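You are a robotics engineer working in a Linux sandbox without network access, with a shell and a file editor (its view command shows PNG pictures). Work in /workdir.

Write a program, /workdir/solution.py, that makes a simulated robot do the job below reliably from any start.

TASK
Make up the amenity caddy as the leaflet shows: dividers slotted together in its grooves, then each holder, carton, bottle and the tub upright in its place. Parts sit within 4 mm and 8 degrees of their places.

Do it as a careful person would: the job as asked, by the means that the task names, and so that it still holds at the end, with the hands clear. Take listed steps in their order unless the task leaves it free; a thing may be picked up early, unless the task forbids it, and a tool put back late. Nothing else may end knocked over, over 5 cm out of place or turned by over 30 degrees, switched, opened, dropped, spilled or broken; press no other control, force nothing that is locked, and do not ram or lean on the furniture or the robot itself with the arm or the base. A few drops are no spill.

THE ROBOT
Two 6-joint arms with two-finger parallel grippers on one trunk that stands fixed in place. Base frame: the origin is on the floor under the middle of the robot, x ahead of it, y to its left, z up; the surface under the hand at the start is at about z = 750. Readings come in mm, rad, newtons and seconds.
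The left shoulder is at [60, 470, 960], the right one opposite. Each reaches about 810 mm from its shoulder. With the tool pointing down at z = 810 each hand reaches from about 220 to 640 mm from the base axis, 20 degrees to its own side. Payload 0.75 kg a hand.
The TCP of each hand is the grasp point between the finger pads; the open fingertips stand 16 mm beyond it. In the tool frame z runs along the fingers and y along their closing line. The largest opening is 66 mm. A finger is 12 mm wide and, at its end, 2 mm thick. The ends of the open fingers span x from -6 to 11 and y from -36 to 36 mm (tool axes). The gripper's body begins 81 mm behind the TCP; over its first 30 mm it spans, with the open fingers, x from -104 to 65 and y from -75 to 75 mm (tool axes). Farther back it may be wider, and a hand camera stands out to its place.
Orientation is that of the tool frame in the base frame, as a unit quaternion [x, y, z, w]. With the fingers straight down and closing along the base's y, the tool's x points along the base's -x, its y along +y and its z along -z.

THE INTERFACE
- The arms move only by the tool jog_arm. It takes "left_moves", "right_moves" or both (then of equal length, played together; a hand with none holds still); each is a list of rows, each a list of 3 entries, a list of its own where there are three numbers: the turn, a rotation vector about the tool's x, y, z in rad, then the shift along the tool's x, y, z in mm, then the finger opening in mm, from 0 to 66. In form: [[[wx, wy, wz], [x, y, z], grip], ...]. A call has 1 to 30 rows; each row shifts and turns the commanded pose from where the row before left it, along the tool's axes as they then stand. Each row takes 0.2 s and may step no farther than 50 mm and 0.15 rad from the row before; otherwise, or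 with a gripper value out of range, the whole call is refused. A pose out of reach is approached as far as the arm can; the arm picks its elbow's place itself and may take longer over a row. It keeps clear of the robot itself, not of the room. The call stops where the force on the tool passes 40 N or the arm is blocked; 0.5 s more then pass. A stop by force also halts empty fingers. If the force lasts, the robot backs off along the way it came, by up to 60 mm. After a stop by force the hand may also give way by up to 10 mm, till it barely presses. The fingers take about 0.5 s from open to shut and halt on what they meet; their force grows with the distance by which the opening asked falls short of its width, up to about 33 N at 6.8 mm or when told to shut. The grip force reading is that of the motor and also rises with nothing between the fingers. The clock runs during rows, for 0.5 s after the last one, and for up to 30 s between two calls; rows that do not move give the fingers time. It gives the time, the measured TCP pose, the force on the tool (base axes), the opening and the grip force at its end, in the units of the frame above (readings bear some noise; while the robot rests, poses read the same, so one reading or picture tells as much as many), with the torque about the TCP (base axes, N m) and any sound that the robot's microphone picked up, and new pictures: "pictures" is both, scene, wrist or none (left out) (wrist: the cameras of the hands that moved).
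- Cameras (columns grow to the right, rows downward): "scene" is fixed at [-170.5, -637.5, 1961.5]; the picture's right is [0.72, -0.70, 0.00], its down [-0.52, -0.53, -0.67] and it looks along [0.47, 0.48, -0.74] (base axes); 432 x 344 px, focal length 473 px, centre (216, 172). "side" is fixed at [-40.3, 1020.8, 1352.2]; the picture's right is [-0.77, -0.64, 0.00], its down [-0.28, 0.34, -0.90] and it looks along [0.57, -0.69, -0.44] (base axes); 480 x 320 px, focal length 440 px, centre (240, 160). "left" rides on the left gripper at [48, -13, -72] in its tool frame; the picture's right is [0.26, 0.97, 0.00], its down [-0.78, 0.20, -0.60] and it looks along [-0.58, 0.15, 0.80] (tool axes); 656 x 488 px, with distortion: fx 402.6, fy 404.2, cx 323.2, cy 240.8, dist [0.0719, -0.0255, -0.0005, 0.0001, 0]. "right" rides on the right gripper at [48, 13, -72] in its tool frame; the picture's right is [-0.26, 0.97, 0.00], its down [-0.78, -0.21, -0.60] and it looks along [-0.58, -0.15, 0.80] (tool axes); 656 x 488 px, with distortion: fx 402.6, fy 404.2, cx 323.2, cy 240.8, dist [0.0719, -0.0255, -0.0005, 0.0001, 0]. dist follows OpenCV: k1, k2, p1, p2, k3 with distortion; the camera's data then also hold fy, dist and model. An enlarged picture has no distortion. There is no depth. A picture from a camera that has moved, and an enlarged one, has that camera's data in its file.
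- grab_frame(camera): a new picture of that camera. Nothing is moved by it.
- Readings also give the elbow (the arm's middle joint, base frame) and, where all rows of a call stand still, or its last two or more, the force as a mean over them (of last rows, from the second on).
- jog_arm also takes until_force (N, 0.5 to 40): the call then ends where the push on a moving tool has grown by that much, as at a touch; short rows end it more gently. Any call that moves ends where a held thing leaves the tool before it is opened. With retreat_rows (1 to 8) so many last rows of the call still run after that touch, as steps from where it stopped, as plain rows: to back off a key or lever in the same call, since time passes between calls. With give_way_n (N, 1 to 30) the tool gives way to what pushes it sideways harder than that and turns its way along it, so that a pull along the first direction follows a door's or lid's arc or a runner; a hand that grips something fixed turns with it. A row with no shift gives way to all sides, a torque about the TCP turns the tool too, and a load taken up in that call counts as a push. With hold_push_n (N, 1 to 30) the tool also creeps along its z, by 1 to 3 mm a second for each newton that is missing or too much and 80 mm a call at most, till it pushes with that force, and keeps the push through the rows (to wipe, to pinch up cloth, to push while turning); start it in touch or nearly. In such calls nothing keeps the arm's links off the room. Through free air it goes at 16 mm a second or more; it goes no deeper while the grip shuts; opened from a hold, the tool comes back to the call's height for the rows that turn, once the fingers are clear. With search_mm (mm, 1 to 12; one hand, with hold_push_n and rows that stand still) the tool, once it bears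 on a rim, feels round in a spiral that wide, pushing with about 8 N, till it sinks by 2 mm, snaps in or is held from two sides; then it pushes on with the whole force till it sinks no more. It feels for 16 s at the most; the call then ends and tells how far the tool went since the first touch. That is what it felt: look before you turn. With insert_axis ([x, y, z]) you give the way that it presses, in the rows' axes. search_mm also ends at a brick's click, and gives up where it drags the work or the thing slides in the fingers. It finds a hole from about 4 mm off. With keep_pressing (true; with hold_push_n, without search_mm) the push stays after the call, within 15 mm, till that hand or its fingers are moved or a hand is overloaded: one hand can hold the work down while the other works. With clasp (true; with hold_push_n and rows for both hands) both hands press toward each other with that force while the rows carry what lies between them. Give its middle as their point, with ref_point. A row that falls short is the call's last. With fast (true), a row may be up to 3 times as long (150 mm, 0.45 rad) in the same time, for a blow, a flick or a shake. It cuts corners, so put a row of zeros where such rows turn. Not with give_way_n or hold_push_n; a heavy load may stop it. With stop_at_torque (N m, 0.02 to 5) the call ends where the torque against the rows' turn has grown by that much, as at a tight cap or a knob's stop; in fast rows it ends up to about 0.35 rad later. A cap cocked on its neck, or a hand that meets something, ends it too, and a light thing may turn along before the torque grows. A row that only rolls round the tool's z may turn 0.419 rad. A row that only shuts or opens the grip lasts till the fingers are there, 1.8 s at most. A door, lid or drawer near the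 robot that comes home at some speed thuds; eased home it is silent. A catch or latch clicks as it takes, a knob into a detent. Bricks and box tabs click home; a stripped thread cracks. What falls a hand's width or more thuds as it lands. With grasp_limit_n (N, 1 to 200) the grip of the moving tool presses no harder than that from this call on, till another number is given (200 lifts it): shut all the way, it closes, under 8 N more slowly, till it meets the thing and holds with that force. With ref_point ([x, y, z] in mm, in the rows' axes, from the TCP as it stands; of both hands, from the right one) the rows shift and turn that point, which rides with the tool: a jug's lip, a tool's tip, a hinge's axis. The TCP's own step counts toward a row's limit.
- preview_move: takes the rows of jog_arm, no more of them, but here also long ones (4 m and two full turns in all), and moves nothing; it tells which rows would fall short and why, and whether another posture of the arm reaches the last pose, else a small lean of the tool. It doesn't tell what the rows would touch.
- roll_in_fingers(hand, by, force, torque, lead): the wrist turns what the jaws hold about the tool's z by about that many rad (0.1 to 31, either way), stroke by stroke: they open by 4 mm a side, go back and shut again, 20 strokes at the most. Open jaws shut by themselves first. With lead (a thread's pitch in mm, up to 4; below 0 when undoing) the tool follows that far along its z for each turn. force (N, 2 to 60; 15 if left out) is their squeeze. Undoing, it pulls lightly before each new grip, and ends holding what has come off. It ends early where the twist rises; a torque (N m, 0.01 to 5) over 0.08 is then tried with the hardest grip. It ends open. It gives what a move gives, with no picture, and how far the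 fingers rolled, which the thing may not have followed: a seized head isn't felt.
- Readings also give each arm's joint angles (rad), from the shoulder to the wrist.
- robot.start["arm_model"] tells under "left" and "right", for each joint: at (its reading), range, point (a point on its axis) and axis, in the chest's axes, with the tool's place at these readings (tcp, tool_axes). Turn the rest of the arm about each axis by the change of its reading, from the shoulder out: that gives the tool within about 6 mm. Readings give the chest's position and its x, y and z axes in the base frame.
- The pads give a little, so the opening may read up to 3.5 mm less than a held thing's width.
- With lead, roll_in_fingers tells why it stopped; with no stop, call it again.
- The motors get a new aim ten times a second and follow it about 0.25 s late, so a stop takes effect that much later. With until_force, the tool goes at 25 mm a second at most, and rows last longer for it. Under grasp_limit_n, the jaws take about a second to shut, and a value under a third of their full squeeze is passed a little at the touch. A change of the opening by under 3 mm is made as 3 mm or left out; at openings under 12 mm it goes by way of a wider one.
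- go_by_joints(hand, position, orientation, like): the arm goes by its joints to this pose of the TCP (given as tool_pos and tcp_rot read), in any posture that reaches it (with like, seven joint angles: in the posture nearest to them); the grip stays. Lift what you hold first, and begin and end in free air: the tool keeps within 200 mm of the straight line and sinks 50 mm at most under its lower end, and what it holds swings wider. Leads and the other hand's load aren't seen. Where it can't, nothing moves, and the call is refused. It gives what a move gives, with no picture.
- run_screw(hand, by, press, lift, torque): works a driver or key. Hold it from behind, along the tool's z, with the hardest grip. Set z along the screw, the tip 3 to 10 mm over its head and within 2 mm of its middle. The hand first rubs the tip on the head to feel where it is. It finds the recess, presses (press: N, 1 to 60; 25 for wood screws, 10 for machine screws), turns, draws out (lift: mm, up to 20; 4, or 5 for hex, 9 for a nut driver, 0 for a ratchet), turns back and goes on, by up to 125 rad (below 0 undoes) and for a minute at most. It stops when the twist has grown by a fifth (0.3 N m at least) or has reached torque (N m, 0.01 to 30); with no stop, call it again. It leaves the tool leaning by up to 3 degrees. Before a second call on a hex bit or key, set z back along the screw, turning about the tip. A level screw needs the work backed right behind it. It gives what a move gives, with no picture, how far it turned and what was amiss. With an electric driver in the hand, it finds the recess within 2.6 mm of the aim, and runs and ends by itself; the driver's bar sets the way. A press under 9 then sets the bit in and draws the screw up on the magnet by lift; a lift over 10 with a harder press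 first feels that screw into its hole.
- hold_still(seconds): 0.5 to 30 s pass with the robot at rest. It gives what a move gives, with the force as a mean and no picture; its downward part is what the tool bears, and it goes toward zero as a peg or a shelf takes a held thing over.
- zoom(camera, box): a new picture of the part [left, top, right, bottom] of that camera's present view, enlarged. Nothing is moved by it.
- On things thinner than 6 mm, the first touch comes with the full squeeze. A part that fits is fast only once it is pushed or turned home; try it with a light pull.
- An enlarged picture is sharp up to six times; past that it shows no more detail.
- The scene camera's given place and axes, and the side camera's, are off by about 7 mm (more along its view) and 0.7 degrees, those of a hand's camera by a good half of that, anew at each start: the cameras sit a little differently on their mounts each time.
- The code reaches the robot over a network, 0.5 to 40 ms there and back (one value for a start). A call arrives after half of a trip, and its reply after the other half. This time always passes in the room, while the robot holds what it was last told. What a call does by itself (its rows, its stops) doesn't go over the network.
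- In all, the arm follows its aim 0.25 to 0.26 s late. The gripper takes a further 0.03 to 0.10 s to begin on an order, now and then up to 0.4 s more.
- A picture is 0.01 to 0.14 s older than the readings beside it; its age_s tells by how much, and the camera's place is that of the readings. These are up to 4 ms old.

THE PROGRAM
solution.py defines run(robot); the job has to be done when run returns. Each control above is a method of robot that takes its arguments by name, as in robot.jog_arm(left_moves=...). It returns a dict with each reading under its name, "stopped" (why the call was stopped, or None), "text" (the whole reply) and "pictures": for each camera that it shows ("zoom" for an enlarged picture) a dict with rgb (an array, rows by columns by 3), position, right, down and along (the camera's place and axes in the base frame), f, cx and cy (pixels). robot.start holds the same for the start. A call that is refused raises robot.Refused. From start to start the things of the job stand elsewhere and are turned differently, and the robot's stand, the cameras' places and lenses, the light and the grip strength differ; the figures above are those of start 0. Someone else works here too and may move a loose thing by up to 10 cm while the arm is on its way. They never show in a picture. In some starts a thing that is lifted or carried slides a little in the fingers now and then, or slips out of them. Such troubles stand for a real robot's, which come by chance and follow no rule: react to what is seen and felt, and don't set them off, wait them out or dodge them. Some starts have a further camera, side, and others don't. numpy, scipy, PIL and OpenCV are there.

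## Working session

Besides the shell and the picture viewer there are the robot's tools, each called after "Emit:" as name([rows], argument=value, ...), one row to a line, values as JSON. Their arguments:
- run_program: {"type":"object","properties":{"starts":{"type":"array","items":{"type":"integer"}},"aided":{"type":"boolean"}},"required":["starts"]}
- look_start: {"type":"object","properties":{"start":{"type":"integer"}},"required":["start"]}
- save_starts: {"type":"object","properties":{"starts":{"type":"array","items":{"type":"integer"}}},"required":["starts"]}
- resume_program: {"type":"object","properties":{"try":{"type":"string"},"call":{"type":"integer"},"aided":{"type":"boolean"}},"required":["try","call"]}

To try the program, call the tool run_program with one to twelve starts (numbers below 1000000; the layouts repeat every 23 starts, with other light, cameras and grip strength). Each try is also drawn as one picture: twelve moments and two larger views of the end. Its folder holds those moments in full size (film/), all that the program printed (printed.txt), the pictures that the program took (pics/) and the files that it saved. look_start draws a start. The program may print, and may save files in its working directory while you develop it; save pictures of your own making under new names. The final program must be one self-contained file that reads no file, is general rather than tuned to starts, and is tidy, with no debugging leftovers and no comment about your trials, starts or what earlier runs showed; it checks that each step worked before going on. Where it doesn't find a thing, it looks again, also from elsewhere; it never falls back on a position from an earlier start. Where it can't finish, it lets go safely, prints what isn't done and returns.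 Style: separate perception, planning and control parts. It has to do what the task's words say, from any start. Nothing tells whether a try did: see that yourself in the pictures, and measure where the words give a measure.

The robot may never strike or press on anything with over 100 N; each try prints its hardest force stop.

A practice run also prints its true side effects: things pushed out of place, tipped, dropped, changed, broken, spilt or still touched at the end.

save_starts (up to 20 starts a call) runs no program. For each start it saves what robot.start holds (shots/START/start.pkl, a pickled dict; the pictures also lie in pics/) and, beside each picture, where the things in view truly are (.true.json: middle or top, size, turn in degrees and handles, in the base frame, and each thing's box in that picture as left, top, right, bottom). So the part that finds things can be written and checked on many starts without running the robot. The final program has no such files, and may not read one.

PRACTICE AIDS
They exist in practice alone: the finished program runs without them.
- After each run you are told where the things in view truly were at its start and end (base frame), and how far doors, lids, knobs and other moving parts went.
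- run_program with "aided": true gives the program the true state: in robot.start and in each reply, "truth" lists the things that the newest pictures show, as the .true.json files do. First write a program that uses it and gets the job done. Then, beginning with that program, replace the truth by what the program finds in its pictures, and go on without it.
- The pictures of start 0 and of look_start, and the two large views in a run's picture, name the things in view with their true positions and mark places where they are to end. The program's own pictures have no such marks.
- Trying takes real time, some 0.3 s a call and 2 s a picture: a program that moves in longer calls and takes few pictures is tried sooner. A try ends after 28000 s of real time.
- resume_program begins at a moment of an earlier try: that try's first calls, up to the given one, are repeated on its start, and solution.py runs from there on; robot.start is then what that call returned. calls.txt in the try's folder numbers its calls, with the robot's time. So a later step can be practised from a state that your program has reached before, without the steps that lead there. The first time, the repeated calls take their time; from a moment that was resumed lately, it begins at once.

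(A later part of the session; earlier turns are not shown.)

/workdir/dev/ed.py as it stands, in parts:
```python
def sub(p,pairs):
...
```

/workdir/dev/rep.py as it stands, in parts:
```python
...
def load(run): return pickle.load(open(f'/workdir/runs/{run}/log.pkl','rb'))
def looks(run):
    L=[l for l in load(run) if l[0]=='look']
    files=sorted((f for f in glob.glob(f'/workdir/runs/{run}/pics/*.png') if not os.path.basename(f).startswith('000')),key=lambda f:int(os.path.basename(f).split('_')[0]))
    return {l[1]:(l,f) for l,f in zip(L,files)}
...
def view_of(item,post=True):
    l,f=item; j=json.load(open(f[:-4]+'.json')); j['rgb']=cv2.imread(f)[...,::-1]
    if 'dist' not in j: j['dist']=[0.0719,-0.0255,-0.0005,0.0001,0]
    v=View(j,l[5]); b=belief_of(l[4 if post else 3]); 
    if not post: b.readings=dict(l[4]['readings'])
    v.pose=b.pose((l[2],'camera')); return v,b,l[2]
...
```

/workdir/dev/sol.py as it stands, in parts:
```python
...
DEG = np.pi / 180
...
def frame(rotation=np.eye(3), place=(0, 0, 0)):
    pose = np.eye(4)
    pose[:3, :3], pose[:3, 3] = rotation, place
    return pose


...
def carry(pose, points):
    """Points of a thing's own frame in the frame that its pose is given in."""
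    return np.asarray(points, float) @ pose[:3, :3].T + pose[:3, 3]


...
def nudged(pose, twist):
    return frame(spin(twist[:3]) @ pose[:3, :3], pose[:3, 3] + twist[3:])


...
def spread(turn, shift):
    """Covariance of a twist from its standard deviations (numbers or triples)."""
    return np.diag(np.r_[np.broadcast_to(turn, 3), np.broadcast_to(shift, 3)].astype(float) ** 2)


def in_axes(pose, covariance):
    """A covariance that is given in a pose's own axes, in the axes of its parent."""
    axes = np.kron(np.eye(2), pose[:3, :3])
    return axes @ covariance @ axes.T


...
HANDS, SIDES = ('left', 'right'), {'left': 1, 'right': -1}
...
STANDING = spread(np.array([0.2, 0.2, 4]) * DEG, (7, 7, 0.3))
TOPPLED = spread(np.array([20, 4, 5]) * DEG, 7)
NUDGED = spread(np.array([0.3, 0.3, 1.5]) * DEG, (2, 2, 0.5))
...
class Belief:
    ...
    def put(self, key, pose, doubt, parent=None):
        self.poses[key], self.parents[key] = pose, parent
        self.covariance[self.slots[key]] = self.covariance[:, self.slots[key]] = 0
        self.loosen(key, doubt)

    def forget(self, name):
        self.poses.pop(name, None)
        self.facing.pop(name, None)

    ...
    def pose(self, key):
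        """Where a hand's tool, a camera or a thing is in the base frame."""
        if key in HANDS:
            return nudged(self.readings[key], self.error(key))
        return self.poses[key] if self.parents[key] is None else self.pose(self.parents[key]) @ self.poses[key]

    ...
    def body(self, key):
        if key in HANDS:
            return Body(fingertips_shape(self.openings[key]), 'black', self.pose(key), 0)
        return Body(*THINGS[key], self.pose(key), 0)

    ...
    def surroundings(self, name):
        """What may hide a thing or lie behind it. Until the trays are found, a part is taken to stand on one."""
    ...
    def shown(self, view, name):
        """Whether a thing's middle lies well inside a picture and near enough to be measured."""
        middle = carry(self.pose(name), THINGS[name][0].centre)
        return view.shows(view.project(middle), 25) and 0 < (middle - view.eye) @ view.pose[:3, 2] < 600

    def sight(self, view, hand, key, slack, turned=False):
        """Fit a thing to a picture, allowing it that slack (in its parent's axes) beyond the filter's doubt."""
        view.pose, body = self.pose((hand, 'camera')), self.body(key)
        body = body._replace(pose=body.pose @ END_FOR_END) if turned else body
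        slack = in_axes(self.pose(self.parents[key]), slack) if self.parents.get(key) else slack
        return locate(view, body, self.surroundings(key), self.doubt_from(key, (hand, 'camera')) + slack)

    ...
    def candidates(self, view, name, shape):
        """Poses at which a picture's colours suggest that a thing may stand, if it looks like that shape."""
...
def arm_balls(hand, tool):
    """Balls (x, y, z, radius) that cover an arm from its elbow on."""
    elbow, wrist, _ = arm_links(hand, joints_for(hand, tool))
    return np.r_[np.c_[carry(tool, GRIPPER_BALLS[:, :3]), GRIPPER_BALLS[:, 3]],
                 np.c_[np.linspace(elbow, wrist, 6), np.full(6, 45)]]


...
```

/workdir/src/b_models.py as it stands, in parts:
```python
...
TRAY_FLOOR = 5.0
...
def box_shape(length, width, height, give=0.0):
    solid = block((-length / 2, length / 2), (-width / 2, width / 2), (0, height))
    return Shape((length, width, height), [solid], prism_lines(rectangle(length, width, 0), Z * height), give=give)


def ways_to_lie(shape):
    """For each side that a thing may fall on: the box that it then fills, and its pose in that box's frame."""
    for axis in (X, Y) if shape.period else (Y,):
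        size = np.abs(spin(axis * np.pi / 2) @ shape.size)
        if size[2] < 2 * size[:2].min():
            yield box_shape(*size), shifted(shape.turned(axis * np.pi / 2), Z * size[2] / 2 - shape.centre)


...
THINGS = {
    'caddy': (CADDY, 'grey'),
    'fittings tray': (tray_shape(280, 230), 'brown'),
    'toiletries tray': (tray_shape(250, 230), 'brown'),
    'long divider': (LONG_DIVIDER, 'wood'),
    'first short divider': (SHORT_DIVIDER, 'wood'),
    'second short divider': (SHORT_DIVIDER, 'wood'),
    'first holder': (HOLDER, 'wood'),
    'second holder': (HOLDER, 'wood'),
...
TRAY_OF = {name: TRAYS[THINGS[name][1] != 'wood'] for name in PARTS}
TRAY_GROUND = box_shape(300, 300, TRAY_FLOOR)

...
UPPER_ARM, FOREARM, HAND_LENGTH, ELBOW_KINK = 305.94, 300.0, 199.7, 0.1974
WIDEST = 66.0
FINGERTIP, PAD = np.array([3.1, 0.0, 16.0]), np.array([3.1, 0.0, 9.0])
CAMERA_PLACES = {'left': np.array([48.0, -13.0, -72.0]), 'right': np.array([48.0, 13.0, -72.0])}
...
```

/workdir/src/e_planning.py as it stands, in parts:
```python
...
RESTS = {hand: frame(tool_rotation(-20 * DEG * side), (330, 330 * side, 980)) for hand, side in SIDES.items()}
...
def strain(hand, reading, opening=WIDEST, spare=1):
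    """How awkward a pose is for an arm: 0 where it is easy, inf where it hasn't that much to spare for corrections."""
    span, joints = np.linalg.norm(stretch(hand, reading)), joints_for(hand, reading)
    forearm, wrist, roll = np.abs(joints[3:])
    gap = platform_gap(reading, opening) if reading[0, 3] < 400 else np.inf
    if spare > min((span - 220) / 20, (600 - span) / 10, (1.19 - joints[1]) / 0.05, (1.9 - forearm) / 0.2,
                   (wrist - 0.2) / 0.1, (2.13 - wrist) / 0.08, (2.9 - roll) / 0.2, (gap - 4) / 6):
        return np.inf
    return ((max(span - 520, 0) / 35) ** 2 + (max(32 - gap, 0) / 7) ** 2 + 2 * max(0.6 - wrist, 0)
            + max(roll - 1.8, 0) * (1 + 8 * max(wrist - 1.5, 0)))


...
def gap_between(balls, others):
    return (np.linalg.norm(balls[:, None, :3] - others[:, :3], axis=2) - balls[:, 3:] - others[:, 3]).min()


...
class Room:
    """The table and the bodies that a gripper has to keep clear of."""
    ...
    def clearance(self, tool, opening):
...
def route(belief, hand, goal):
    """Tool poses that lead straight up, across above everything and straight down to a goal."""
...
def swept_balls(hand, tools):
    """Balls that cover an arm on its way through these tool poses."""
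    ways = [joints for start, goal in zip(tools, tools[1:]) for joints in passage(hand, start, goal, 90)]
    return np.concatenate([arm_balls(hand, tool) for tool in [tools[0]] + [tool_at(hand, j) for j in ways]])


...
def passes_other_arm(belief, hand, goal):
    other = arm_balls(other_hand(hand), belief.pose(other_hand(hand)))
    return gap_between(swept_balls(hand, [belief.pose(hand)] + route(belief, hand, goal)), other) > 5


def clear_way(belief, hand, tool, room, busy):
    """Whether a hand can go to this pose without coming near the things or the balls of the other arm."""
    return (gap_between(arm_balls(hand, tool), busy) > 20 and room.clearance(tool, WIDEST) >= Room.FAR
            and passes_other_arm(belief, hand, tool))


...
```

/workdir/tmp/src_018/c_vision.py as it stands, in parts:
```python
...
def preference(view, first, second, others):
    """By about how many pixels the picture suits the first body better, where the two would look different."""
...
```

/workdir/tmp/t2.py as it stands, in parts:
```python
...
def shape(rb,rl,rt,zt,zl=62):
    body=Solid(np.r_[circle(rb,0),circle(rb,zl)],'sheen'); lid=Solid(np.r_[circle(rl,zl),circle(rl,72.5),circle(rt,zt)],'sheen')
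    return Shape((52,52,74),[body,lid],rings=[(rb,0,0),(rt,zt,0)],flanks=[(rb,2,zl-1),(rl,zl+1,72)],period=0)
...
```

View /workdir/runs/022_start119/film.png

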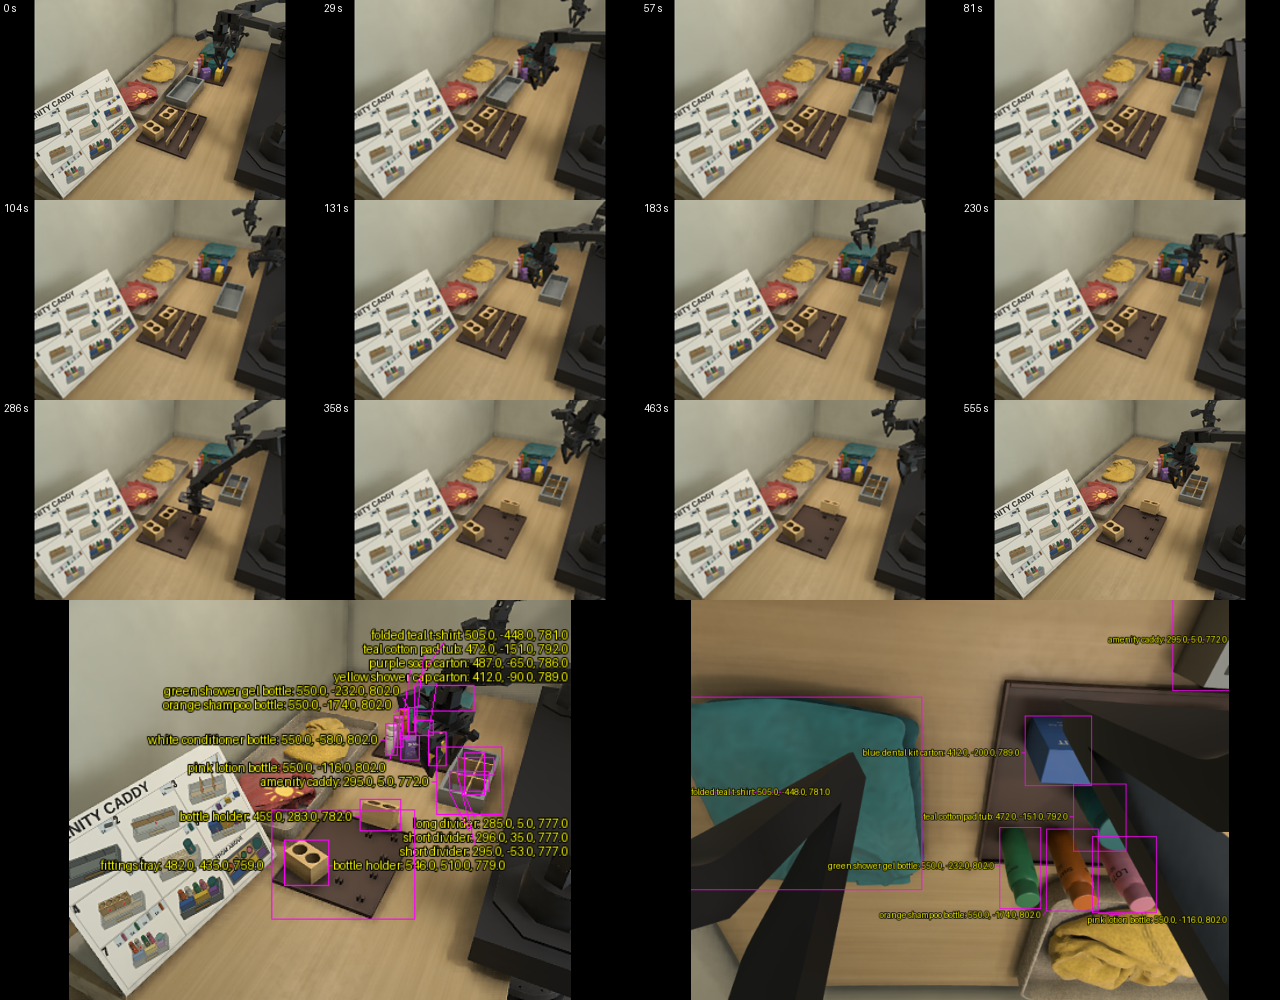

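```bash
cd /workdir && for f in runs/01[2-8]_start*/log.txt; do grep -H -B3 -A0 "## lose" $f | grep -E "TEXT.*(left the|slip|held)|STOPPED" | cut -c1-200; done; grep -l "STOPPED" runs/01[2-8]_start*/log.txt; grep -h STOPPED runs/01[2-8]_start*/log.txt | cut -c1-170; cat src/c_vision.py
```

```text
runs/017_start111/log.txt-[241 336s] STOPPED stopped in row 7 (left hand): the held thing left the tool; the commanded pose is now the measured one
runs/017_start111/log.txt-[241 336s] TEXT stopped in row 7 (left hand): the held thing left the tool; the commanded pose is now the measured one
runs/017_start112/log.txt-[504 702s] STOPPED stopped in row 5 (right hand): the held thing left the tool; the commanded pose is now the measured one
runs/017_start112/log.txt-[504 702s] TEXT stopped in row 5 (right hand): the held thing left the tool; the commanded pose is now the measured one
runs/018_start133/log.txt-[209 284s] STOPPED stopped in row 1 (left hand): the held thing left the tool; the commanded pose is now the measured one
runs/018_start133/log.txt-[209 284s] TEXT stopped in row 1 (left hand): the held thing left the tool; the commanded pose is now the measured one
runs/014_start1/log.txt
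runs/014_start5/log.txt
runs/014_start7/log.txt
runs/015_start106/log.txt
runs/016_start20/log.txt
runs/016_start31/log.txt
runs/017_start111/log.txt
runs/017_start112/log.txt
runs/017_start118/log.txt
runs/018_start133/log.txt
[231 470s] STOPPED stopped in row 3 (left hand): the force on the tool passed its limit at 45 N (the readings are from after the stop); the commanded pose is now the meas
[180 351s] STOPPED stopped in row 7 (left hand): the force on the tool passed its limit at 40 N (the readings are from after the stop); the commanded pose is now the meas
[158 286s] STOPPED stopped in row 19 (left hand): the force on the tool passed its limit at 40 N (the readings are from after the stop); the commanded pose is now the mea
[248 608s] STOPPED stopped in row 11 (left hand): the force on the tool passed its limit at 40 N (the readings are from after the stop); the commanded pose is now the mea
[336 468s] STOPPED stopped in row 5 (right hand): the held thing left the tool; the commanded pose is now the measured one
[425 624s] STOPPED stopped in row 10 (right hand): the arm was blocked (upper arm on something outside); the commanded pose is now the measured one
[404 605s] STOPPED stopped in row 10 (right hand): the arm was blocked (upper arm on something outside); the commanded pose is now the measured one
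[406 609s] STOPPED stopped in row 8 (right hand): the arm was blocked; the commanded pose is now the measured one
[241 336s] STOPPED stopped in row 7 (left hand): the held thing left the tool; the commanded pose is now the measured one
[504 702s] STOPPED stopped in row 5 (right hand): the held thing left the tool; the commanded pose is now the measured one
[443 603s] STOPPED stopped in row 5 (right hand): the held thing left the tool; the commanded pose is now the measured one
[209 284s] STOPPED stopped in row 1 (left hand): the held thing left the tool; the commanded pose is now the measured one


# ======================================================================================
# Perception, part 1: what one picture tells
# ======================================================================================

# A colour is (log R/G, log B/G, log lightness) in a picture balanced on the table.
# paint: the mean colour and its spread, first on faces that look up, then on the sides
PAINTS = {
    'table': [(0.135, -0.30, -0.10), (0.025, 0.04, 0.28), (0.135, -0.30, -0.10), (0.025, 0.04, 0.28)],
    'wood': [(0.155, -0.38, 0.18), (0.025, 0.04, 0.16), (0.20, -0.46, -0.67), (0.035, 0.055, 0.32)],
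    'bore': [(0.24, -0.54, -1.00), (0.04, 0.08, 0.25), (0.24, -0.54, -1.00), (0.04, 0.08, 0.25)],
    'grey': [(-0.04, -0.02, 0.06), (0.025, 0.03, 0.17), (-0.02, -0.09, -0.63), (0.07, 0.10, 0.26)],
    'floor': [(-0.03, -0.02, -0.15), (0.025, 0.04, 0.40), (-0.02, -0.09, -0.63), (0.07, 0.10, 0.26)],
    'groove': [(-0.08, -0.02, -1.10), (0.07, 0.07, 0.45), (-0.08, -0.02, -1.40), (0.07, 0.07, 0.45)],
    'label': [(0.22, -0.80, -0.50), (0.05, 0.14, 0.25), (0.22, -0.80, -0.50), (0.05, 0.14, 0.25)],
    'brown': [(0.17, -0.13, -0.85), (0.04, 0.055, 0.27), (0.22, -0.24, -1.20), (0.045, 0.07, 0.30)],
    'black': [(0.02, -0.05, -1.40), (0.10, 0.12, 0.35), (0.05, -0.10, -1.70), (0.10, 0.15, 0.35)],
    'white': [(0.02, -0.07, 0.43), (0.025, 0.03, 0.13), (0.03, -0.06, -0.14), (0.045, 0.05, 0.29)],
    'yellow': [(0.15, -0.85, 0.24), (0.025, 0.08, 0.14), (0.19, -1.05, -0.42), (0.035, 0.11, 0.33)],
    'orange': [(0.57, -0.80, -0.12), (0.04, 0.09, 0.15), (0.60, -1.05, -0.80), (0.06, 0.22, 0.33)],
    'pink': [(0.42, 0.11, 0.20), (0.03, 0.04, 0.14), (0.47, 0.13, -0.48), (0.06, 0.06, 0.32)],
    'purple': [(0.27, 0.47, 0.03), (0.03, 0.05, 0.15), (0.31, 0.39, -0.90), (0.08, 0.13, 0.35)],
    'blue': [(-0.37, 0.40, -0.12), (0.045, 0.045, 0.14), (-0.35, 0.37, -0.63), (0.09, 0.08, 0.26)],
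    'teal': [(-0.63, -0.01, -0.37), (0.09, 0.035, 0.16), (-0.86, 0.02, -1.10), (0.19, 0.055, 0.31)],
    'gloss': [(-0.55, -0.03, -0.65), (0.20, 0.05, 0.30), (-0.75, 0.00, -1.00), (0.22, 0.06, 0.31)],
    'sheen': [(-0.25, -0.14, -0.80), (0.15, 0.08, 0.33), (-0.25, -0.14, -0.80), (0.15, 0.08, 0.33)],
    'green': [(-0.68, -0.43, -0.44), (0.05, 0.045, 0.14), (-0.80, -0.46, -1.05), (0.11, 0.08, 0.29)],
}
# Each paint has two rows in these tables: its top and its side.
TONE_OF = {paint: 2 * index for index, paint in enumerate(PAINTS)}
TONE_MEANS, TONE_SPREADS = np.array(list(PAINTS.values()), np.float32).reshape(-1, 2, 3).transpose(1, 0, 2)

EDGE_ERROR, SWELL, INDEPENDENT_EDGES = 0.5, 0.3, 25
SHADOW, HAND_SHADOW = 0.35, 0.95

Edges = namedtuple('Edges', 'pixels normals means spreads shadows weights slopes swells')
Sighting = namedtuple('Sighting', 'twist information quality count')


def colour_of(rgb):
    rgb = np.maximum(rgb, 0) + np.float32(4)
    logs = np.log(rgb)
    return np.stack([logs[..., 0] - logs[..., 1], logs[..., 2] - logs[..., 1], np.log(rgb.sum(-1) / 390)], -1)


def likeness(colours, mean, spreads, shadow=0.0):
    """Near 1 for colours within the spreads of the mean, or darker by a shadow, falling toward 0 farther off."""
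    offsets = colours - mean
    offsets[..., 2] -= np.clip(offsets[..., 2], -shadow, 0)
    return 1 / (1 + (((offsets / spreads) ** 2).sum(-1) / 14) ** 2)


def white_balance(rgb):
    """Gains that give the table, which fills much of the picture, its standard colour."""
    pixels = cv2.GaussianBlur(rgb, (0, 0), 2)[::4, ::4].reshape(-1, 3).astype(float)
    a, b, light = colour_of(pixels).T
    wooden = (a > 0) & (a < 0.3) & (b < -0.17) & (b > -0.48) & (light > -1)
    table = np.median(pixels[wooden], axis=0) if wooden.mean() > 0.03 else np.array([150.0, 131.0, 95.0])
    return (np.array([150.0, 131.0, 95.0]) / table).astype(np.float32)


class View:
    """A picture and its camera. pose starts as the robot reads it and is then corrected."""

    def __init__(self, picture, gains):
        self.rgb = cv2.GaussianBlur(picture['rgb'].astype(np.float32), (0, 0), 0.7) * gains
        self.size = np.array(self.rgb.shape[1::-1])
        axes = np.column_stack([picture['right'], picture['down'], picture['along']])
        self.pose = frame(Rotation.from_matrix(axes).as_matrix(), picture['position'])
        self.focal = np.array([picture['f'], picture.get('fy', picture['f'])], float)
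        self.centre = np.array([picture['cx'], picture['cy']]) - 0.5
        self.dist = np.array(picture.get('dist', np.zeros(5)), float)

    @property
    def eye(self):
        return self.pose[:3, 3]

    def distorted(self, flat):
        k1, k2, p1, p2, k3 = self.dist
        x, y = flat[..., 0], flat[..., 1]
        r = np.minimum(x * x + y * y, 1.5)
        gain = 1 + r * (k1 + r * (k2 + r * k3))
        return np.stack([x * gain + 2 * p1 * x * y + p2 * (r + 2 * x * x),
                         y * gain + p1 * (r + 2 * y * y) + 2 * p2 * x * y], -1)

    def project(self, points):
        local = (points - self.eye) @ self.pose[:3, :3]
        flat = local[..., :2] / np.maximum(local[..., 2:], 1e-3)
        return self.distorted(np.clip(flat, -20, 20)) * self.focal + self.centre

    def rays(self, pixels):
        seen = flat = (pixels - self.centre) / self.focal
        for _ in range(4):
            flat = flat + seen - self.distorted(flat)
        return unit(np.c_[flat, np.ones(len(flat))] @ self.pose[:3, :3].T)

    def shows(self, pixels, margin=3):
        return ((pixels >= margin) & (pixels < self.size - 1 - margin)).all(-1)

    def colours(self, pixels):
        """Colours at a table (rows by columns by 2) of pixel places."""
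        pixels = pixels.astype(np.float32)
        return cv2.remap(self.rgb, pixels[..., 0], pixels[..., 1], cv2.INTER_CUBIC, borderMode=cv2.BORDER_REPLICATE)


def cast(eye, rays, bodies):
    """For each ray: how far it gets, the index of the body that it meets (or -1) and the tone there."""
    depth, met = np.full(len(rays), np.inf), np.full(len(rays), -1)
    tones = np.full(len(rays), TONE_OF['table'])
    for index, body in enumerate(bodies):
        rotation = body.pose[:3, :3]
        origin, local = (eye - body.pose[:3, 3]) @ rotation, rays @ rotation
        toward = body.shape.centre - origin
        nearest = np.maximum(local @ toward, 0)
        near = np.flatnonzero(toward @ toward - nearest ** 2 < (body.shape.radius + body.grown) ** 2)
        for solid in body.shape.solids if len(near) else ():
            reach, face = solid.hit(origin, local[near], body.grown)
            first = (reach < depth[near]) & (reach > 0)
            depth[near[first]], met[near[first]] = reach[first], index
            normals = solid.normals[face[first]]
            grazing = (solid.paint == 'gloss') & ((normals * local[near[first]]).sum(1) > -0.28)
            tones[near[first]] = (np.where(grazing, TONE_OF['sheen'], TONE_OF[solid.paint or body.paint])
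                                  + (normals @ rotation[2] < 0.7))
    return depth, met, tones


def edge_points(shape, eye, step):
    """Points and tangents along a shape's edges as seen from eye, all in the shape's frame."""
    lines = list(shape.lines)
    for radius, bottom, top in shape.flanks:
        off = np.arccos(min(radius / max(np.hypot(*eye[:2]), 1e-6), 1))
        for angle in np.arctan2(eye[1], eye[0]) + np.array([-off, off]) if off else ():
            side = radius * np.array([np.cos(angle), np.sin(angle), 0])
            lines.append((side + Z * bottom, side + Z * top))
    points, tangents = [], []
    for start, end in lines:
        length = np.linalg.norm(end - start)
        count = max(int(length / step), 1)
        points.append(start + np.outer((np.arange(count) + 0.5) / count, end - start))
        tangents.append(np.tile((end - start) / length, (count, 1)))
    for radius, z, x in shape.rings:
        ring = circle(radius, z, x, max(int(2 * np.pi * radius / step), 16))
        points.append(ring)
        tangents.append(np.cross(Z, ring - (x, 0, z)) / radius)
    return np.concatenate(points), np.concatenate(tangents)


def trace(view, body, others, pivot):
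    """The edges that a body should show, with the colours to expect on its own side and beyond.

    slopes tell by how many pixels each moves along its normal under a twist about the pivot.
    """
    eye = carry(inverse(body.pose), view.eye)
    pixel = max(np.linalg.norm(eye - body.shape.centre), 80) / view.focal[0]
    points, tangents = edge_points(body.shape, eye, min(7 * pixel, 5))
    points, tangents = carry(body.pose, points), tangents @ body.pose[:3, :3].T
    pixels = view.project(points)
    length = np.linalg.norm(view.project(points + 0.01 * tangents) - pixels, axis=1) / 0.01 * pixel
    spaced = np.diff(np.floor(np.cumsum(np.minimum(1.4 * length, 1))), prepend=0) > 0
    inside = view.shows(pixels, 6) & spaced & (length > 0.2)
    points, tangents, pixels = points[inside], tangents[inside], pixels[inside]
    gradient = np.stack([view.project(points + 0.01 * axis) - pixels for axis in np.eye(3)], -1) / 0.01
    along = np.einsum('nij,nj->ni', gradient, tangents)
    normals = unit(along[:, ::-1] * (1, -1))
    bodies = [body] + others
    rays = np.concatenate([unit(points - view.eye)] + [view.rays(pixels + s * 2 * normals) for s in (-1, 1)])
    depth, met, tones = (a.reshape(3, -1) for a in cast(view.eye, rays, bodies))
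    distance = np.linalg.norm(points - view.eye, axis=1)
    veiled = np.array([b.grown > 0 for b in bodies] + [False])[met[1:]] & (depth[1:] < distance + 25)
    keep = (depth[0] > distance - 0.3) & (met[1:] == 0).any(0) & ~veiled.any(0)
    means, spreads = TONE_MEANS[tones[1:]], TONE_SPREADS[tones[1:]]
    means[..., 2] -= 0.22 * ((depth[1:] > distance + 10) & (met[1:] >= 0) & (tones[1:] % 2 == 0))
    flip = (met[2] == 0) & ((met[1] != 0) | (means[1, :, 2] > means[0, :, 2]))
    normals[flip] *= -1
    means[:, flip], spreads[:, flip] = means[::-1, flip], spreads[::-1, flip]
    difference = means[0] - means[1]
    weights = np.clip(np.linalg.norm(difference / np.hypot(*spreads), axis=1) / 2, 0.2, 1)
    spreads = np.sqrt(spreads ** 2 + (0.15 * difference) ** 2 + (0.01 * np.exp(-means[..., 2:])) ** 2)
    pull = np.einsum('ni,nij->nj', normals, gradient)
    slopes = np.c_[np.cross(points - pivot, pull), pull]
    swells = np.hypot(SWELL, body.shape.give * np.linalg.norm(pull, axis=1))
    shadows = np.interp(distance, (150, 260), (HAND_SHADOW, SHADOW))
    columns = pixels, normals, means.transpose(1, 0, 2), spreads.transpose(1, 0, 2), shadows, weights, slopes, swells
    return Edges(*(column[keep] for column in columns))


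def edge_weight(edges):
    """What one edge point counts for. Neighbours share their errors, so a long outline tells no more than a few."""
    return min(1, INDEPENDENT_EDGES / (edges.weights.sum() + 1e-6)) / EDGE_ERROR ** 2


def edge_evidence(view, edges, reach):
    """Across each edge, pixel by pixel within reach: how much it looks like that edge (0 to 1), and where exactly."""
    offsets = np.arange(-reach - 3, reach + 4)
    places = edges.pixels[:, None] + offsets[:, None] * edges.normals[:, None]
    along = (edges.normals[:, ::-1] * (1, -1))[:, None]
    rgb = np.mean([view.colours(places + s * along) for s in (-2, 0, 2)], axis=0)
    size = np.linalg.norm(gaussian_filter1d(rgb, 0.8, axis=1, order=1), axis=2)
    before, here, after = size[:, 2:-4], size[:, 3:-3], size[:, 4:-2]
    rows, columns = np.nonzero((here >= before) & (here > after) & view.shows(places[:, 3:-3]))
    inner = colour_of((rgb[rows, columns] + rgb[rows, columns + 1]) / 2)
    outer = colour_of((rgb[rows, columns + 5] + rgb[rows, columns + 6]) / 2)
    means, spreads, shadows = edges.means[rows], edges.spreads[rows], edges.shadows[rows]
    expected = means[:, 0] - means[:, 1]
    way = expected / (spreads ** 2).sum(1)
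    share = ((inner - outer) * way).sum(1) / ((expected * way).sum(1) + 1e-6)
    agreement = np.where(edges.weights[rows] > 0.25, np.clip(share / 0.45, 0.05, 1), 0.5)
    contrast = here[rows, columns] / (np.linalg.norm(rgb[rows, columns + 3], axis=1) + 40)
    strength = np.zeros(here.shape)
    strength[rows, columns] = (agreement * contrast ** 2 / (contrast ** 2 + 0.02 ** 2)
                               * (0.05 + 0.95 * likeness(inner, means[:, 0], spreads[:, 0], shadows))
                               * (0.40 + 0.60 * likeness(outer, means[:, 1], spreads[:, 1], shadows)))
    bend = np.minimum(before - 2 * here + after, -1e-6)
    return strength, offsets[3:-3] + np.clip(0.5 * (before - after) / bend, -0.5, 0.5)


def best_guesses(edges, strength, places, covariance, slack, wanted, count=200):
    """Distinct twists that explain many edges, from guesses built by matching one edge after another."""
    rng = np.random.default_rng(0)
    slopes, reach = edges.slopes, strength.shape[1] // 2
    twists, doubts = np.zeros((count, 6)), np.tile(covariance, (count, 1, 1))
    guesses, promise = np.arange(count), strength.max(1) ** 2 + 1e-6
    for _ in range(9):
        offered = rng.choice(len(slopes), (count, 8), p=promise / promise.sum())
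        variances = ((slopes[offered] @ doubts) * slopes[offered]).sum(2)
        picked = offered[guesses, variances.argmax(1)]
        slope, variance = slopes[picked], variances.max(1) + slack ** 2
        misses = places[picked] - (slope * twists).sum(1)[:, None]
        odds = strength[picked] ** 2 * np.exp(-0.5 * misses ** 2 / variance[:, None])
        choice = (np.log(odds + 1e-30) + rng.gumbel(size=odds.shape)).argmax(1)
        lean = np.einsum('gij,gj->gi', doubts, slope) * (odds[guesses, choice] > 0.002)[:, None]
        twists += lean * (misses[guesses, choice] / variance)[:, None]
        doubts -= lean[:, :, None] * lean[:, None, :] / variance[:, None, None]
    twists[0] = 0
    tolerant = gaussian_filter1d(maximum_filter1d(strength, 2 * int(slack) + 1, axis=1), slack / 2, axis=1)
    moves = twists @ slopes.T
    scores = tolerant[np.arange(len(slopes)), np.clip(np.rint(moves).astype(int) + reach, 0, 2 * reach)].sum(1)
    scores -= 0.5 * (np.linalg.solve(covariance, twists.T).T * twists).sum(1)
    chosen = []
    while len(chosen) < wanted and np.isfinite(scores.max()):
        chosen.append(twists[scores.argmax()])
        scores[np.abs(moves - moves[scores.argmax()]).max(1) < 2.5 * slack] = -np.inf
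    return chosen


def polish(edges, strength, places, twist, mean, covariance, slack):
    """Robust least squares on the nearest good edges. Gives the twist, its information and each edge's match.

    A seventh unknown takes up how blur or a dent makes the whole outline swell or shrink.
    """
    slopes, rows = np.c_[edges.slopes, edges.swells], np.arange(len(strength))
    prior, state = block_diag(np.linalg.inv(covariance), 1), np.r_[twist, 0]
    for width in np.geomspace(2 * slack, 1.2, 7):
        misses = places - (slopes @ state)[:, None]
        matches = strength * np.exp(-0.5 * (misses / width) ** 2)
        best = matches.argmax(1)
        match = matches[rows, best]
        weights = match / (1 + (misses[rows, best] / (0.6 * width)) ** 2) * edge_weight(edges)
        information = (slopes.T * weights) @ slopes
        state = np.linalg.solve(information + prior, slopes.T @ (weights * places[rows, best]) + prior[:, :6] @ mean)
    shared = np.outer(information[6, :6], information[6, :6]) / (information[6, 6] + prior[6, 6])
    return state[:6], information[:6, :6] - shared, match


def fits(view, body, others, covariance, start, doubt, wanted):
    """One round of fitting about a start: for each of some twists, its sighting and the doubt that is left."""
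    body = body._replace(pose=nudged(body.pose, start))
    edges = trace(view, body, others, body.pose[:3, 3])
    if edges.weights.sum() < 8:
        return []
    sigma = np.sqrt(((edges.slopes @ doubt) * edges.slopes).sum(1).max())
    slack = float(np.clip(sigma / 6, 1, 3.5))
    strength, places = edge_evidence(view, edges, int(np.clip(3 * sigma + 3, 6, 90)))
    results = []
    for step in best_guesses(edges, strength, places, doubt, slack, wanted) if sigma > 1.5 else [np.zeros(6)]:
        step, information, match = polish(edges, strength, places, step, -start, covariance, slack)
        quality = edges.weights @ np.minimum(match / 0.5, 1) / edges.weights.sum()
        moved = np.abs(edges.slopes @ step).max()
        left = np.linalg.inv(np.linalg.inv(covariance) + information / INDEPENDENT_EDGES / (1 + moved / 4) ** 2)
        twist = np.r_[turn_of(spin(step[:3]) @ spin(start[:3])), step[3:] + start[3:]]
        results.append((Sighting(twist, information, quality, edges.weights.sum()), left if moved > 1.5 else None))
    return results


def locate(view, body, others, covariance):
    """The twist, within the covariance, that fits a body's edges to the picture. None if little of it can show."""
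    covariance = covariance + spread(1e-4, 0.02)
    best, best_score = None, -np.inf
    for sighting, doubt in fits(view, body, others, covariance, np.zeros(6), covariance, 3):
        expected = 0.75 * sighting.count
        for _ in range(4):
            again = [] if doubt is None else fits(view, body, others, covariance, sighting.twist, doubt, 1)
            if again:
                sighting, doubt = again[0]
        sighting = sighting._replace(quality=sighting.quality * min(sighting.count / expected, 1))
        score = sighting.quality - 0.3 * sighting.twist @ np.linalg.solve(covariance, sighting.twist) / sighting.count
        if score > best_score:
            best, best_score = sighting, score
        if best_score > 0.85:
            break
    return best


def preference(view, first, second, others):
    """By about how many pixels the picture suits the first body better, where the two would look different."""
    corners = view.project(np.concatenate([carry(body.pose, body.shape.corners) for body in (first, second)]))
    low, high = np.clip([corners.min(0), corners.max(0)], 2, view.size - 3)
    step = max(np.sqrt(np.prod(high - low) / 15000), 1)
    pixels = np.dstack(np.meshgrid(*(np.arange(a, b + 1, step) for a, b in zip(low, high)))).reshape(-1, 2)
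    (_, met, tones), (_, rival_met, rival_tones) = (cast(view.eye, view.rays(pixels), [body] + others)
                                                    for body in (first, second))
    veiled = np.array([False] + [body.grown > 0 for body in others] + [False])
    telling = (tones != rival_tones) & ~veiled[met] & ~veiled[rival_met]
    if not telling.any():
        return 0.0
    colours = colour_of(view.colours(pixels[None, telling])[0])
    suits = [likeness(colours, TONE_MEANS[t[telling]], TONE_SPREADS[t[telling]], SHADOW) for t in (tones, rival_tones)]
    return float((suits[0] - suits[1]).sum() * step ** 2)


def likely_places(view, shape, paint, floor, veils, count=6):
    """Upright poses at which a thing's top face matches the picture, mapped onto the plane of that face."""
    cell, half = 2.0, int(np.hypot(*shape.size[:2]) / 4) + 6
    xs, ys = np.meshgrid(np.arange(150, 760, cell), np.arange(-700, 760, cell))
    points = np.dstack([xs, ys, np.full(xs.shape, floor + shape.size[2])])
    pixels = view.project(points)
    tone = TONE_OF[paint]
    match = likeness(colour_of(view.colours(pixels)), TONE_MEANS[tone], TONE_SPREADS[tone] * (1, 1, 1.3)) - 0.5
    seen = view.shows(pixels) & ((points - view.eye) @ view.pose[:3, 2] > 0)
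    if not seen.any():
        return []
    coarse = np.dstack(np.meshgrid(*(np.arange(4.0, size, 8) for size in view.size)))
    veiled = cast(view.eye, view.rays(coarse.reshape(-1, 2)), veils)[1].reshape(coarse.shape[:2]) >= 0
    spots = np.minimum(pixels[seen].astype(int) // 8, np.array(veiled.shape[::-1]) - 1)
    seen[seen] = ~veiled[spots[:, 1], spots[:, 0]]
    window = tuple(slice(where.min(), where.max() + 1) for where in np.nonzero(seen))
    match, points = np.where(seen, match, 0).astype(np.float32)[window], points[window]
    us, vs = np.meshgrid(*[np.arange(-half, half + 1) * cell] * 2)
    grid = np.dstack([us, vs, np.full(us.shape, shape.corners[:, 2].max() - 0.05)])
    best, best_yaw = np.full(match.shape, -1.0), np.zeros(match.shape)
    step = 2.5 * DEG if shape is CADDY else min(10 * DEG, max(shape.size[1], 8) / shape.size[0] / 2)
    for yaw in np.arange(0, np.pi, step) if shape.period else [0.0]:
        local = grid @ spin(Z * yaw)
        outside = shape.hull.distance(local)
        top = outside < 0.3
        for bore in (solid for solid in shape.solids if solid.paint == 'bore'):
            top &= bore.distance(local) > 0
        around = ~top & (outside < 8)
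        if shape is CADDY:
            top &= outside > -CADDY_WALL
        kernel = (top / top.sum() - around / around.sum()).astype(np.float32)
        score = cv2.filter2D(match, -1, kernel, borderType=cv2.BORDER_CONSTANT)
        best_yaw[score > best], best = yaw, np.maximum(score, best)
    poses = []
    while len(poses) < count and best.max() > 0.15:
        spot = np.unravel_index(best.argmax(), best.shape)
        poses.append(upright((*points[spot][:2], floor), best_yaw[spot]))
        best[np.linalg.norm(points - points[spot], axis=2) < max(12, shape.size[0] / 4)] = -1
    return poses
```

```bash
cd /workdir && cat > tmp/s2.py <<'EOF'
import sys; sys.path.insert(0,'/workdir/dev')
from rep import *
for d in sorted(sum([glob.glob('/workdir/runs/%s_start*'%r) for r in sys.argv[1:]],[])):
    run=os.path.basename(d); C=[l for l in load(run) if l[0]=='call' and 'right_elbow' in l[4]]
    out=[]
    for h in HANDS:
        E=np.array([l[4][h+'_elbow'] for l in C]); s=SIDES[h]
        B=[arm_balls(h,frame(Rotation.from_quat(l[4][h+'_tcp_rot']).as_matrix(),l[4][h+'_tool_pos'])) for l in C]
        w=np.array([(s*b[:,1]+b[:,3]).max() for b in B])
        out.append(f"{h[0]} elbow y {(s*E[:,1]).max():.0f} x {E[:,0].min():.0f} balls {w.max():.0f}@{C[w.argmax()][1]}")
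    print(run,*out)
    for l in C:
        if l[4]['stopped'] and 'blocked' in l[4]['stopped']: print('   ',l[1],l[4]['right_tool_pos'],l[4]['right_elbow'],np.round(l[4]['right_joint angles'],2).tolist())
EOF
python3 tmp/s2.py 016 017 018
```

```text
016_start12 l elbow y 502 x 15 balls 579@181 r elbow y 463 x 73 balls 508@10
016_start20 l elbow y 518 x -98 balls 623@448 r elbow y 634 x -152 balls 680@425
    425 [119.3, -383.7, 1130.2] [-10.0, -633.9, 1207.8] [1.17, -0.82, 0.0, 1.98, -0.11, 1.95, 1.23]
016_start3 l elbow y 507 x 7 balls 552@4 r elbow y 493 x 13 balls 538@11
016_start31 l elbow y 547 x -79 balls 623@428 r elbow y 633 x -41 balls 678@404
    404 [113.0, -374.9, 1132.1] [15.0, -633.0, 1215.1] [1.3, -0.78, 0.0, 1.96, -0.14, 1.97, 1.26]
    406 [113.9, -387.7, 1134.2] [-15.0, -631.9, 1209.2] [1.14, -0.82, 0.0, 1.96, -0.08, 1.98, 0.94]
017_start110 l elbow y 502 x 23 balls 547@4 r elbow y 497 x -1 balls 636@15
017_start111 l elbow y 635 x -78 balls 681@256 r elbow y 508 x -161 balls 615@279
017_start112 l elbow y 493 x -51 balls 583@130 r elbow y 487 x 57 balls 532@99
017_start113 l elbow y 547 x -49 balls 592@94 r elbow y 491 x 29 balls 536@11
017_start114 l elbow y 505 x -33 balls 550@4 r elbow y 488 x 35 balls 533@11
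017_start115 l elbow y 512 x -1 balls 557@4 r elbow y 497 x 18 balls 542@82
017_start116 l elbow y 503 x -16 balls 548@4 r elbow y 484 x 43 balls 529@11
017_start117 l elbow y 507 x -29 balls 552@319 r elbow y 496 x 24 balls 541@11
017_start118 l elbow y 523 x -24 balls 568@8 r elbow y 494 x 11 balls 538@15
017_start119 l elbow y 508 x -50 balls 628@181 r elbow y 467 x 58 balls 512@574
017_start120 l elbow y 511 x 20 balls 557@433 r elbow y 502 x -16 balls 547@328
017_start121 l elbow y 507 x -28 balls 552@4 r elbow y 484 x 41 balls 529@11
018_start122 l elbow y 502 x -36 balls 546@4 r elbow y 482 x 44 balls 527@11
018_start123 l elbow y 493 x -46 balls 574@127 r elbow y 474 x 56 balls 519@11
018_start124 l elbow y 497 x 25 balls 541@4 r elbow y 496 x 8 balls 541@307
018_start125 l elbow y 509 x 26 balls 554@358 r elbow y 468 x 49 balls 513@11
018_start126 l elbow y 493 x 18 balls 538@400 r elbow y 463 x 69 balls 508@511
018_start127 l elbow y 493 x 9 balls 577@144 r elbow y 464 x 64 balls 509@8
018_start128 l elbow y 506 x 19 balls 551@4 r elbow y 503 x -17 balls 548@13
018_start129 l elbow y 492 x -5 balls 572@227 r elbow y 475 x 59 balls 520@94
018_start130 l elbow y 493 x 2 balls 577@135 r elbow y 464 x 66 balls 509@8
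018_start131 l elbow y 492 x 32 balls 537@2 r elbow y 475 x 49 balls 519@11
018_start132 l elbow y 492 x -13 balls 576@140 r elbow y 481 x 57 balls 526@110
018_start133 l elbow y 502 x 22 balls 547@424 r elbow y 500 x -5 balls 545@11
```

```bash
cd /workdir && cat tmp/d2.py; python3 - <<'EOF'
import sys; sys.path.insert(0,'dev')
from ed import sub
sub('e_planning.py',[("""    if spare > min((span - 220) / 20, (600 - span) / 10, (1.19 - joints[1]) / 0.05, (1.9 - forearm) / 0.2,
                   (wrist - 0.2) / 0.1, (2.13 - wrist) / 0.08, (2.9 - roll) / 0.2, (gap - 4) / 6):
""","""    if spare > min((span - 220) / 20, (600 - span) / 10, (1.19 - joints[1]) / 0.05, (0.8 + joints[1]) / 0.05,
                   (1.9 - forearm) / 0.2, (wrist - 0.2) / 0.1, (2.13 - wrist) / 0.08, (2.9 - roll) / 0.2, (gap - 4) / 6):
"""),
("""    \"\"\"Whether a hand can go to this pose without coming near the things or the balls of the other arm.\"\"\"
    return (gap_between(arm_balls(hand, tool), busy) > 20 and room.clearance(tool, WIDEST) >= Room.FAR
            and passes_other_arm(belief, hand, tool))
""","""    \"\"\"Whether a hand can go to this pose without coming near the things, the balls of the other arm or a wall.\"\"\"
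    return (gap_between(arm_balls(hand, tool), busy) > 20 and room.clearance(tool, WIDEST) >= Room.FAR
            and passes_other_arm(belief, hand, tool) and keeps_off_walls(belief, hand, tool))
"""),
("""def clear_way(""","""def keeps_off_walls(belief, hand, goal):
    \"\"\"Walls aren't seen, so on its way to a goal and on to its rest an arm stays within the robot's own breadth.\"\"\"
    now, ahead = ((np.abs(balls[:, 1]) + balls[:, 3]).max() for balls in (
        arm_balls(hand, belief.pose(hand)), swept_balls(hand, route(belief, hand, goal) + [RESTS[hand]])))
    return ahead < max(HALF_BREADTH, now + 15)


def clear_way(""")])
sub('b_models.py',[("WIDEST = 66.0\n","HALF_BREADTH, WIDEST = 595.0, 66.0\n")])
sub('c_vision.py',[("""def likely_places(""","""def fills_its_outline(view, body, others):
    \"\"\"Whether the picture suits a body better than it suits what would show without it.\"\"\"
    return preference(view, body, body._replace(shape=SPECK), others) > 0


def likely_places(""")])
sub('b_models.py',[("TRAY_GROUND = box_shape(300, 300, TRAY_FLOOR)","TRAY_GROUND, SPECK = box_shape(300, 300, TRAY_FLOOR), box_shape(0.1, 0.1, 0.1)")])
EOF
./build.sh; cat > tmp/d3.py <<'EOF'
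import sys; sys.path.insert(0,'/workdir/dev')
from rep import *
np.set_printoptions(precision=1,suppress=True)
for run,name,calls in (('022_start118','first holder',(170,174,176,178,184)),('022_start119','first holder',(236,238)),('022_start116','first holder',(195,)),('022_start117','first holder',(192,)),('017_start111','first holder',(245,247,249,251))):
    LL=looks(run)
    for c in calls:
        if c not in LL: print(run,c,'-',[k for k in LL if abs(k-c)<3]); continue
        v,b,h=view_of(LL[c]); b.forget(name); shape=THINGS[name][0]
        b.facing={}
        print(run,c)
        places=list(b.candidates(v,name,shape))
        G=[('up',p,STANDING) for p in places]+[('tilt',p,spread(np.array([7,7,5])*DEG,7)) for p in places]+[('lie',p@l,in_axes(p,TOPPLED)) for box,l in ways_to_lie(shape) for p in b.candidates(v,name,box)]
        for k,p,d in G:
            b.put(name,p,d)
            s=b.sight(v,h,name,NUDGED) if b.shown(v,name) else None
            if s and s.quality>0.5:
                q=nudged(p,s.twist); body=b.body(name)._replace(pose=q)
                print('   ',k,carry(q,shape.centre),f"t{np.degrees(np.arccos(q[2,2])):.0f} q{s.quality:.2f} n{s.count:.0f} pref {preference(v,body,body._replace(shape=SPECK),b.surroundings(name)):.0f} low {carry(q,shape.corners)[:,2].min():.0f}")
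EOF
OMP_NUM_THREADS=1 python3 tmp/d3.py
```

```text
import sys; sys.path.insert(0,'/workdir/dev'); sys.path.insert(0,'/workdir/tmp')
from rep import *
import d1
def fix(b): b.facing={k:(np.array([0.,-v,0,0]) if np.ndim(v)==0 else v) for k,v in b.facing.items()}; return b
def desc(b,n):
    p=b.pose(n); c=carry(p,THINGS[n][0].centre); d=np.sqrt(np.diag(b.doubt_from(n,'fittings tray' if b.knows('fittings tray') else n)))
    return f"{c.round(0)} tilt {np.degrees(np.arccos(p[2,2])):.0f} z{p[:2,2].round(1)} x{p[:2,0].round(1)} sd {(d[:3]/DEG).round(0)} f{(b.facing[n]-b.facing[n][0]).round(0) if n in b.facing else ''}"
ims=[]
for run in sorted(os.listdir('/workdir/runs')):
    if not run.startswith(sys.argv[1]): continue
    for n,spot,K in d1.drops(run):
        if not(sys.argv[2] in n or sys.argv[2]=='bottle' and THINGS[n][0] is BOTTLE): continue
        t=[t for t in K[2][2] if n in NAMES.get(t['name'],[])]
        if t: t=min(t,key=lambda t:np.linalg.norm(np.array(t['centre'][:2])-spot[:2])); print('==',run,n,t['centre'],t['yaw'],t['tilt'])
        b=None
        for e,f,_ in K:
            v,b0,h=view_of((e,f)); t0=time.time()
            if b is None or not b.knows(n): b=fix(b0); r=b.search(v,h,n,True); tag='search'
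            else:
                b.readings=b0.readings; b.openings=b0.openings; b.sway(h); r=b.review(v,h,[]).get(n); tag='review'
                if r: b.reconsider(v,h,n)
                elif r is False: b.forget(n); r=b.search(v,h,n,True); tag='LOST, search'
            q=b.sight(v,h,n,NUDGED) if b.knows(n) else None
            print('  ',tag,r,desc(b,n) if b.knows(n) else '',q and f'q{q.quality:.2f}/{q.count:.0f}',f'{time.time()-t0:.1f}s')
        if b.knows(n):
            v.pose=b.pose((h,'camera')); im=overlay(v,[b.body(n)]+b.surroundings(n),[0]); c=np.clip(v.project(carry(b.pose(n),THINGS[n][0].centre)).astype(int),(160,110),(496,378)); ims.append(im[c[1]-110:c[1]+110,c[0]-160:c[0]+160])
while len(ims)%4: ims.append(ims[0]*0)
cv2.imwrite('/workdir/tmp/a.jpg',np.vstack([np.hstack(ims[i:i+4]) for i in range(0,len(ims),4)]))
022_start118 170
    up [350.2 341.5 774.3] t0 q0.70 n116 pref 2069 low 750
    tilt [350.7 341.  780.2] t11 q0.97 n111 pref 2339 low 749
    lie [510.7 132.7 784.8] t73 q0.68 n57 pref -511 low 752
    lie [517.6 130.6 778.5] t107 q0.78 n84 pref -489 low 746
    lie [529.2 122.7 778.7] t89 q0.51 n48 pref -746 low 751
    lie [495.7 133.7 796.9] t90 q0.69 n60 pref -800 low 750
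    lie [495.4 133.7 797. ] t89 q0.54 n76 pref -924 low 750
    lie [338.2 339.5 797.1] t93 q0.64 n101 pref 1267 low 755
    lie [340.9 339.3 782.7] t83 q0.54 n107 pref 1497 low 740
022_start118 174
    up [352.6 347.2 774.5] t0 q0.58 n123 pref 5868 low 750
    tilt [350.8 342.  780. ] t11 q0.91 n128 pref 6412 low 749
    lie [524.7 118.5 776. ] t103 q0.53 n100 pref -1029 low 745
    lie [519.6 117.8 782.2] t75 q0.56 n130 pref -1057 low 750
022_start118 176
    lie [587.1 342.3 781.3] t97 q0.58 n51 pref -593 low 751
    lie [585.5 342.4 783.3] t83 q0.54 n56 pref -616 low 753
    lie [587.7 342.5 780.6] t96 q0.52 n51 pref -587 low 751
    lie [587.5 342.4 781. ] t96 q0.57 n52 pref -590 low 751
    lie [586.  340.7 782.9] t83 q0.53 n56 pref -669 low 751
022_start118 178
    up [352.6 346.5 774.5] t0 q0.60 n131 pref 6082 low 750
    up [310.4 336.5 773.9] t0 q0.52 n80 pref 2872 low 750
    tilt [351.9 343.3 778.5] t11 q0.95 n132 pref 6650 low 747
    tilt [310.1 330.4 779.7] t10 q0.57 n77 pref 3086 low 748
    lie [ 439.7 -113.6  792.6] t56 q0.78 n72 pref -668 low 757
022_start118 184
    up [361.8 344.1 777. ] t1 q0.63 n129 pref 2177 low 753
    tilt [361.2 341.1 784.6] t12 q0.93 n131 pref 2559 low 752
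    tilt [366.  343.6 779.3] t13 q0.91 n130 pref 2479 low 746
    lie [352.3 334.7 796. ] t90 q0.56 n92 pref 1722 low 752
022_start119 236
    up [460.9 285.6 773.6] t0 q0.55 n135 pref 2219 low 749
    tilt [461.2 292.8 777.6] t21 q0.96 n132 pref 2852 low 745
    lie [402.8  45.6 801.2] t54 q0.51 n110 pref -162 low 764
022_start119 238
    tilt [462.1 292.1 779.1] t21 q0.93 n134 pref 2906 low 747
    lie [531.2 286.2 773.6] t96 q0.52 n103 pref 715 low 741
    lie [539.9 605.1 776.9] t116 q0.63 n133 pref -603 low 742
    lie [410.4 604.6 777.8] t116 q0.79 n81 pref -408 low 741
    lie [420.5 595.  797.4] t64 q0.73 n72 pref -489 low 760
    lie [438.3 606.7 773.6] t116 q0.81 n106 pref -408 low 739
    lie [431.9 598.5 790.3] t64 q0.72 n71 pref -413 low 755
    lie [425.1 595.2 802.7] t90 q0.65 n58 pref -818 low 755
    lie [427.4 594.7 803.7] t90 q0.54 n82 pref -1305 low 756
    lie [515.5 289.4 795.4] t83 q0.57 n68 pref 580 low 746
    lie [435.5 596.1 801. ] t90 q0.70 n70 pref -944 low 753
    lie [434.7 596.5 800.2] t91 q0.54 n87 pref -1303 low 752
022_start116 195
    up [351.5 272.5 775.2] t0 q0.76 n133 pref 2253 low 751
    tilt [350.7 272.7 780.2] t10 q0.97 n129 pref 2412 low 748
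    lie [354.9 265.2 780.5] t87 q0.60 n81 pref 1228 low 735
    lie [326.  277.6 793.8] t102 q0.59 n88 pref 1087 low 743
    lie [321.4 276.1 800.8] t77 q0.59 n68 pref 1063 low 749
022_start117 192
    up [434.6 398.9 778.8] t0 q0.68 n135 pref 2658 low 755
    tilt [432.6 398.9 782.9] t13 q0.98 n122 pref 2961 low 750
    tilt [430.9 398.6 784.8] t13 q0.97 n133 pref 2974 low 752
    lie [418.1 399.1 777.3] t100 q0.55 n86 pref 1586 low 747
    lie [409.1 386.4 782.6] t101 q0.67 n71 pref 1802 low 738
017_start111 245
    lie [606.3 525.7 787. ] t89 q0.91 n93 pref 2093 low 760
    lie [606.4 525.8 786.8] t91 q0.73 n120 pref 1837 low 759
017_start111 247
    lie [588.8 276.5 774.9] t116 q0.72 n66 pref -280 low 740
    lie [605.7 525.6 787.8] t88 q0.98 n97 pref 2284 low 760
    lie [605.9 525.6 787.5] t92 q0.77 n124 pref 1998 low 760
    lie [456.6 599.4 772.9] t99 q0.76 n81 pref -450 low 743
    lie [457.3 598.3 780.2] t81 q0.61 n54 pref -499 low 750
    lie [562.  290.  807.2] t90 q0.69 n57 pref -499 low 759
    lie [564.8 291.5 810.1] t88 q0.57 n81 pref -710 low 761
    lie [534.5 287.5 801.6] t90 q0.62 n37 pref -167 low 753
    lie [534.5 287.5 801.4] t91 q0.52 n38 pref -164 low 753
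017_start111 249
    lie [660.1 476.2 796.3] t46 q0.52 n85 pref -56 low 759
    lie [597.2 514.6 776.3] t90 q0.53 n68 pref 1142 low 748
    lie [576.4 492.4 824.2] t78 q0.72 n74 pref 1831 low 772
017_start111 251
    lie [607.8 526.3 785.1] t89 q0.90 n93 pref 2688 low 758
    lie [607.6 526.3 785.3] t91 q0.72 n120 pref 2423 low 758
    lie [590.9 547.5 809. ] t90 q0.56 n85 pref 1818 low 761
    lie [571.2 525.7 833.1] t81 q0.59 n45 pref 1778 low 782
    lie [578.3 549.4 826.1] t90 q0.74 n86 pref 1866 low 778
```

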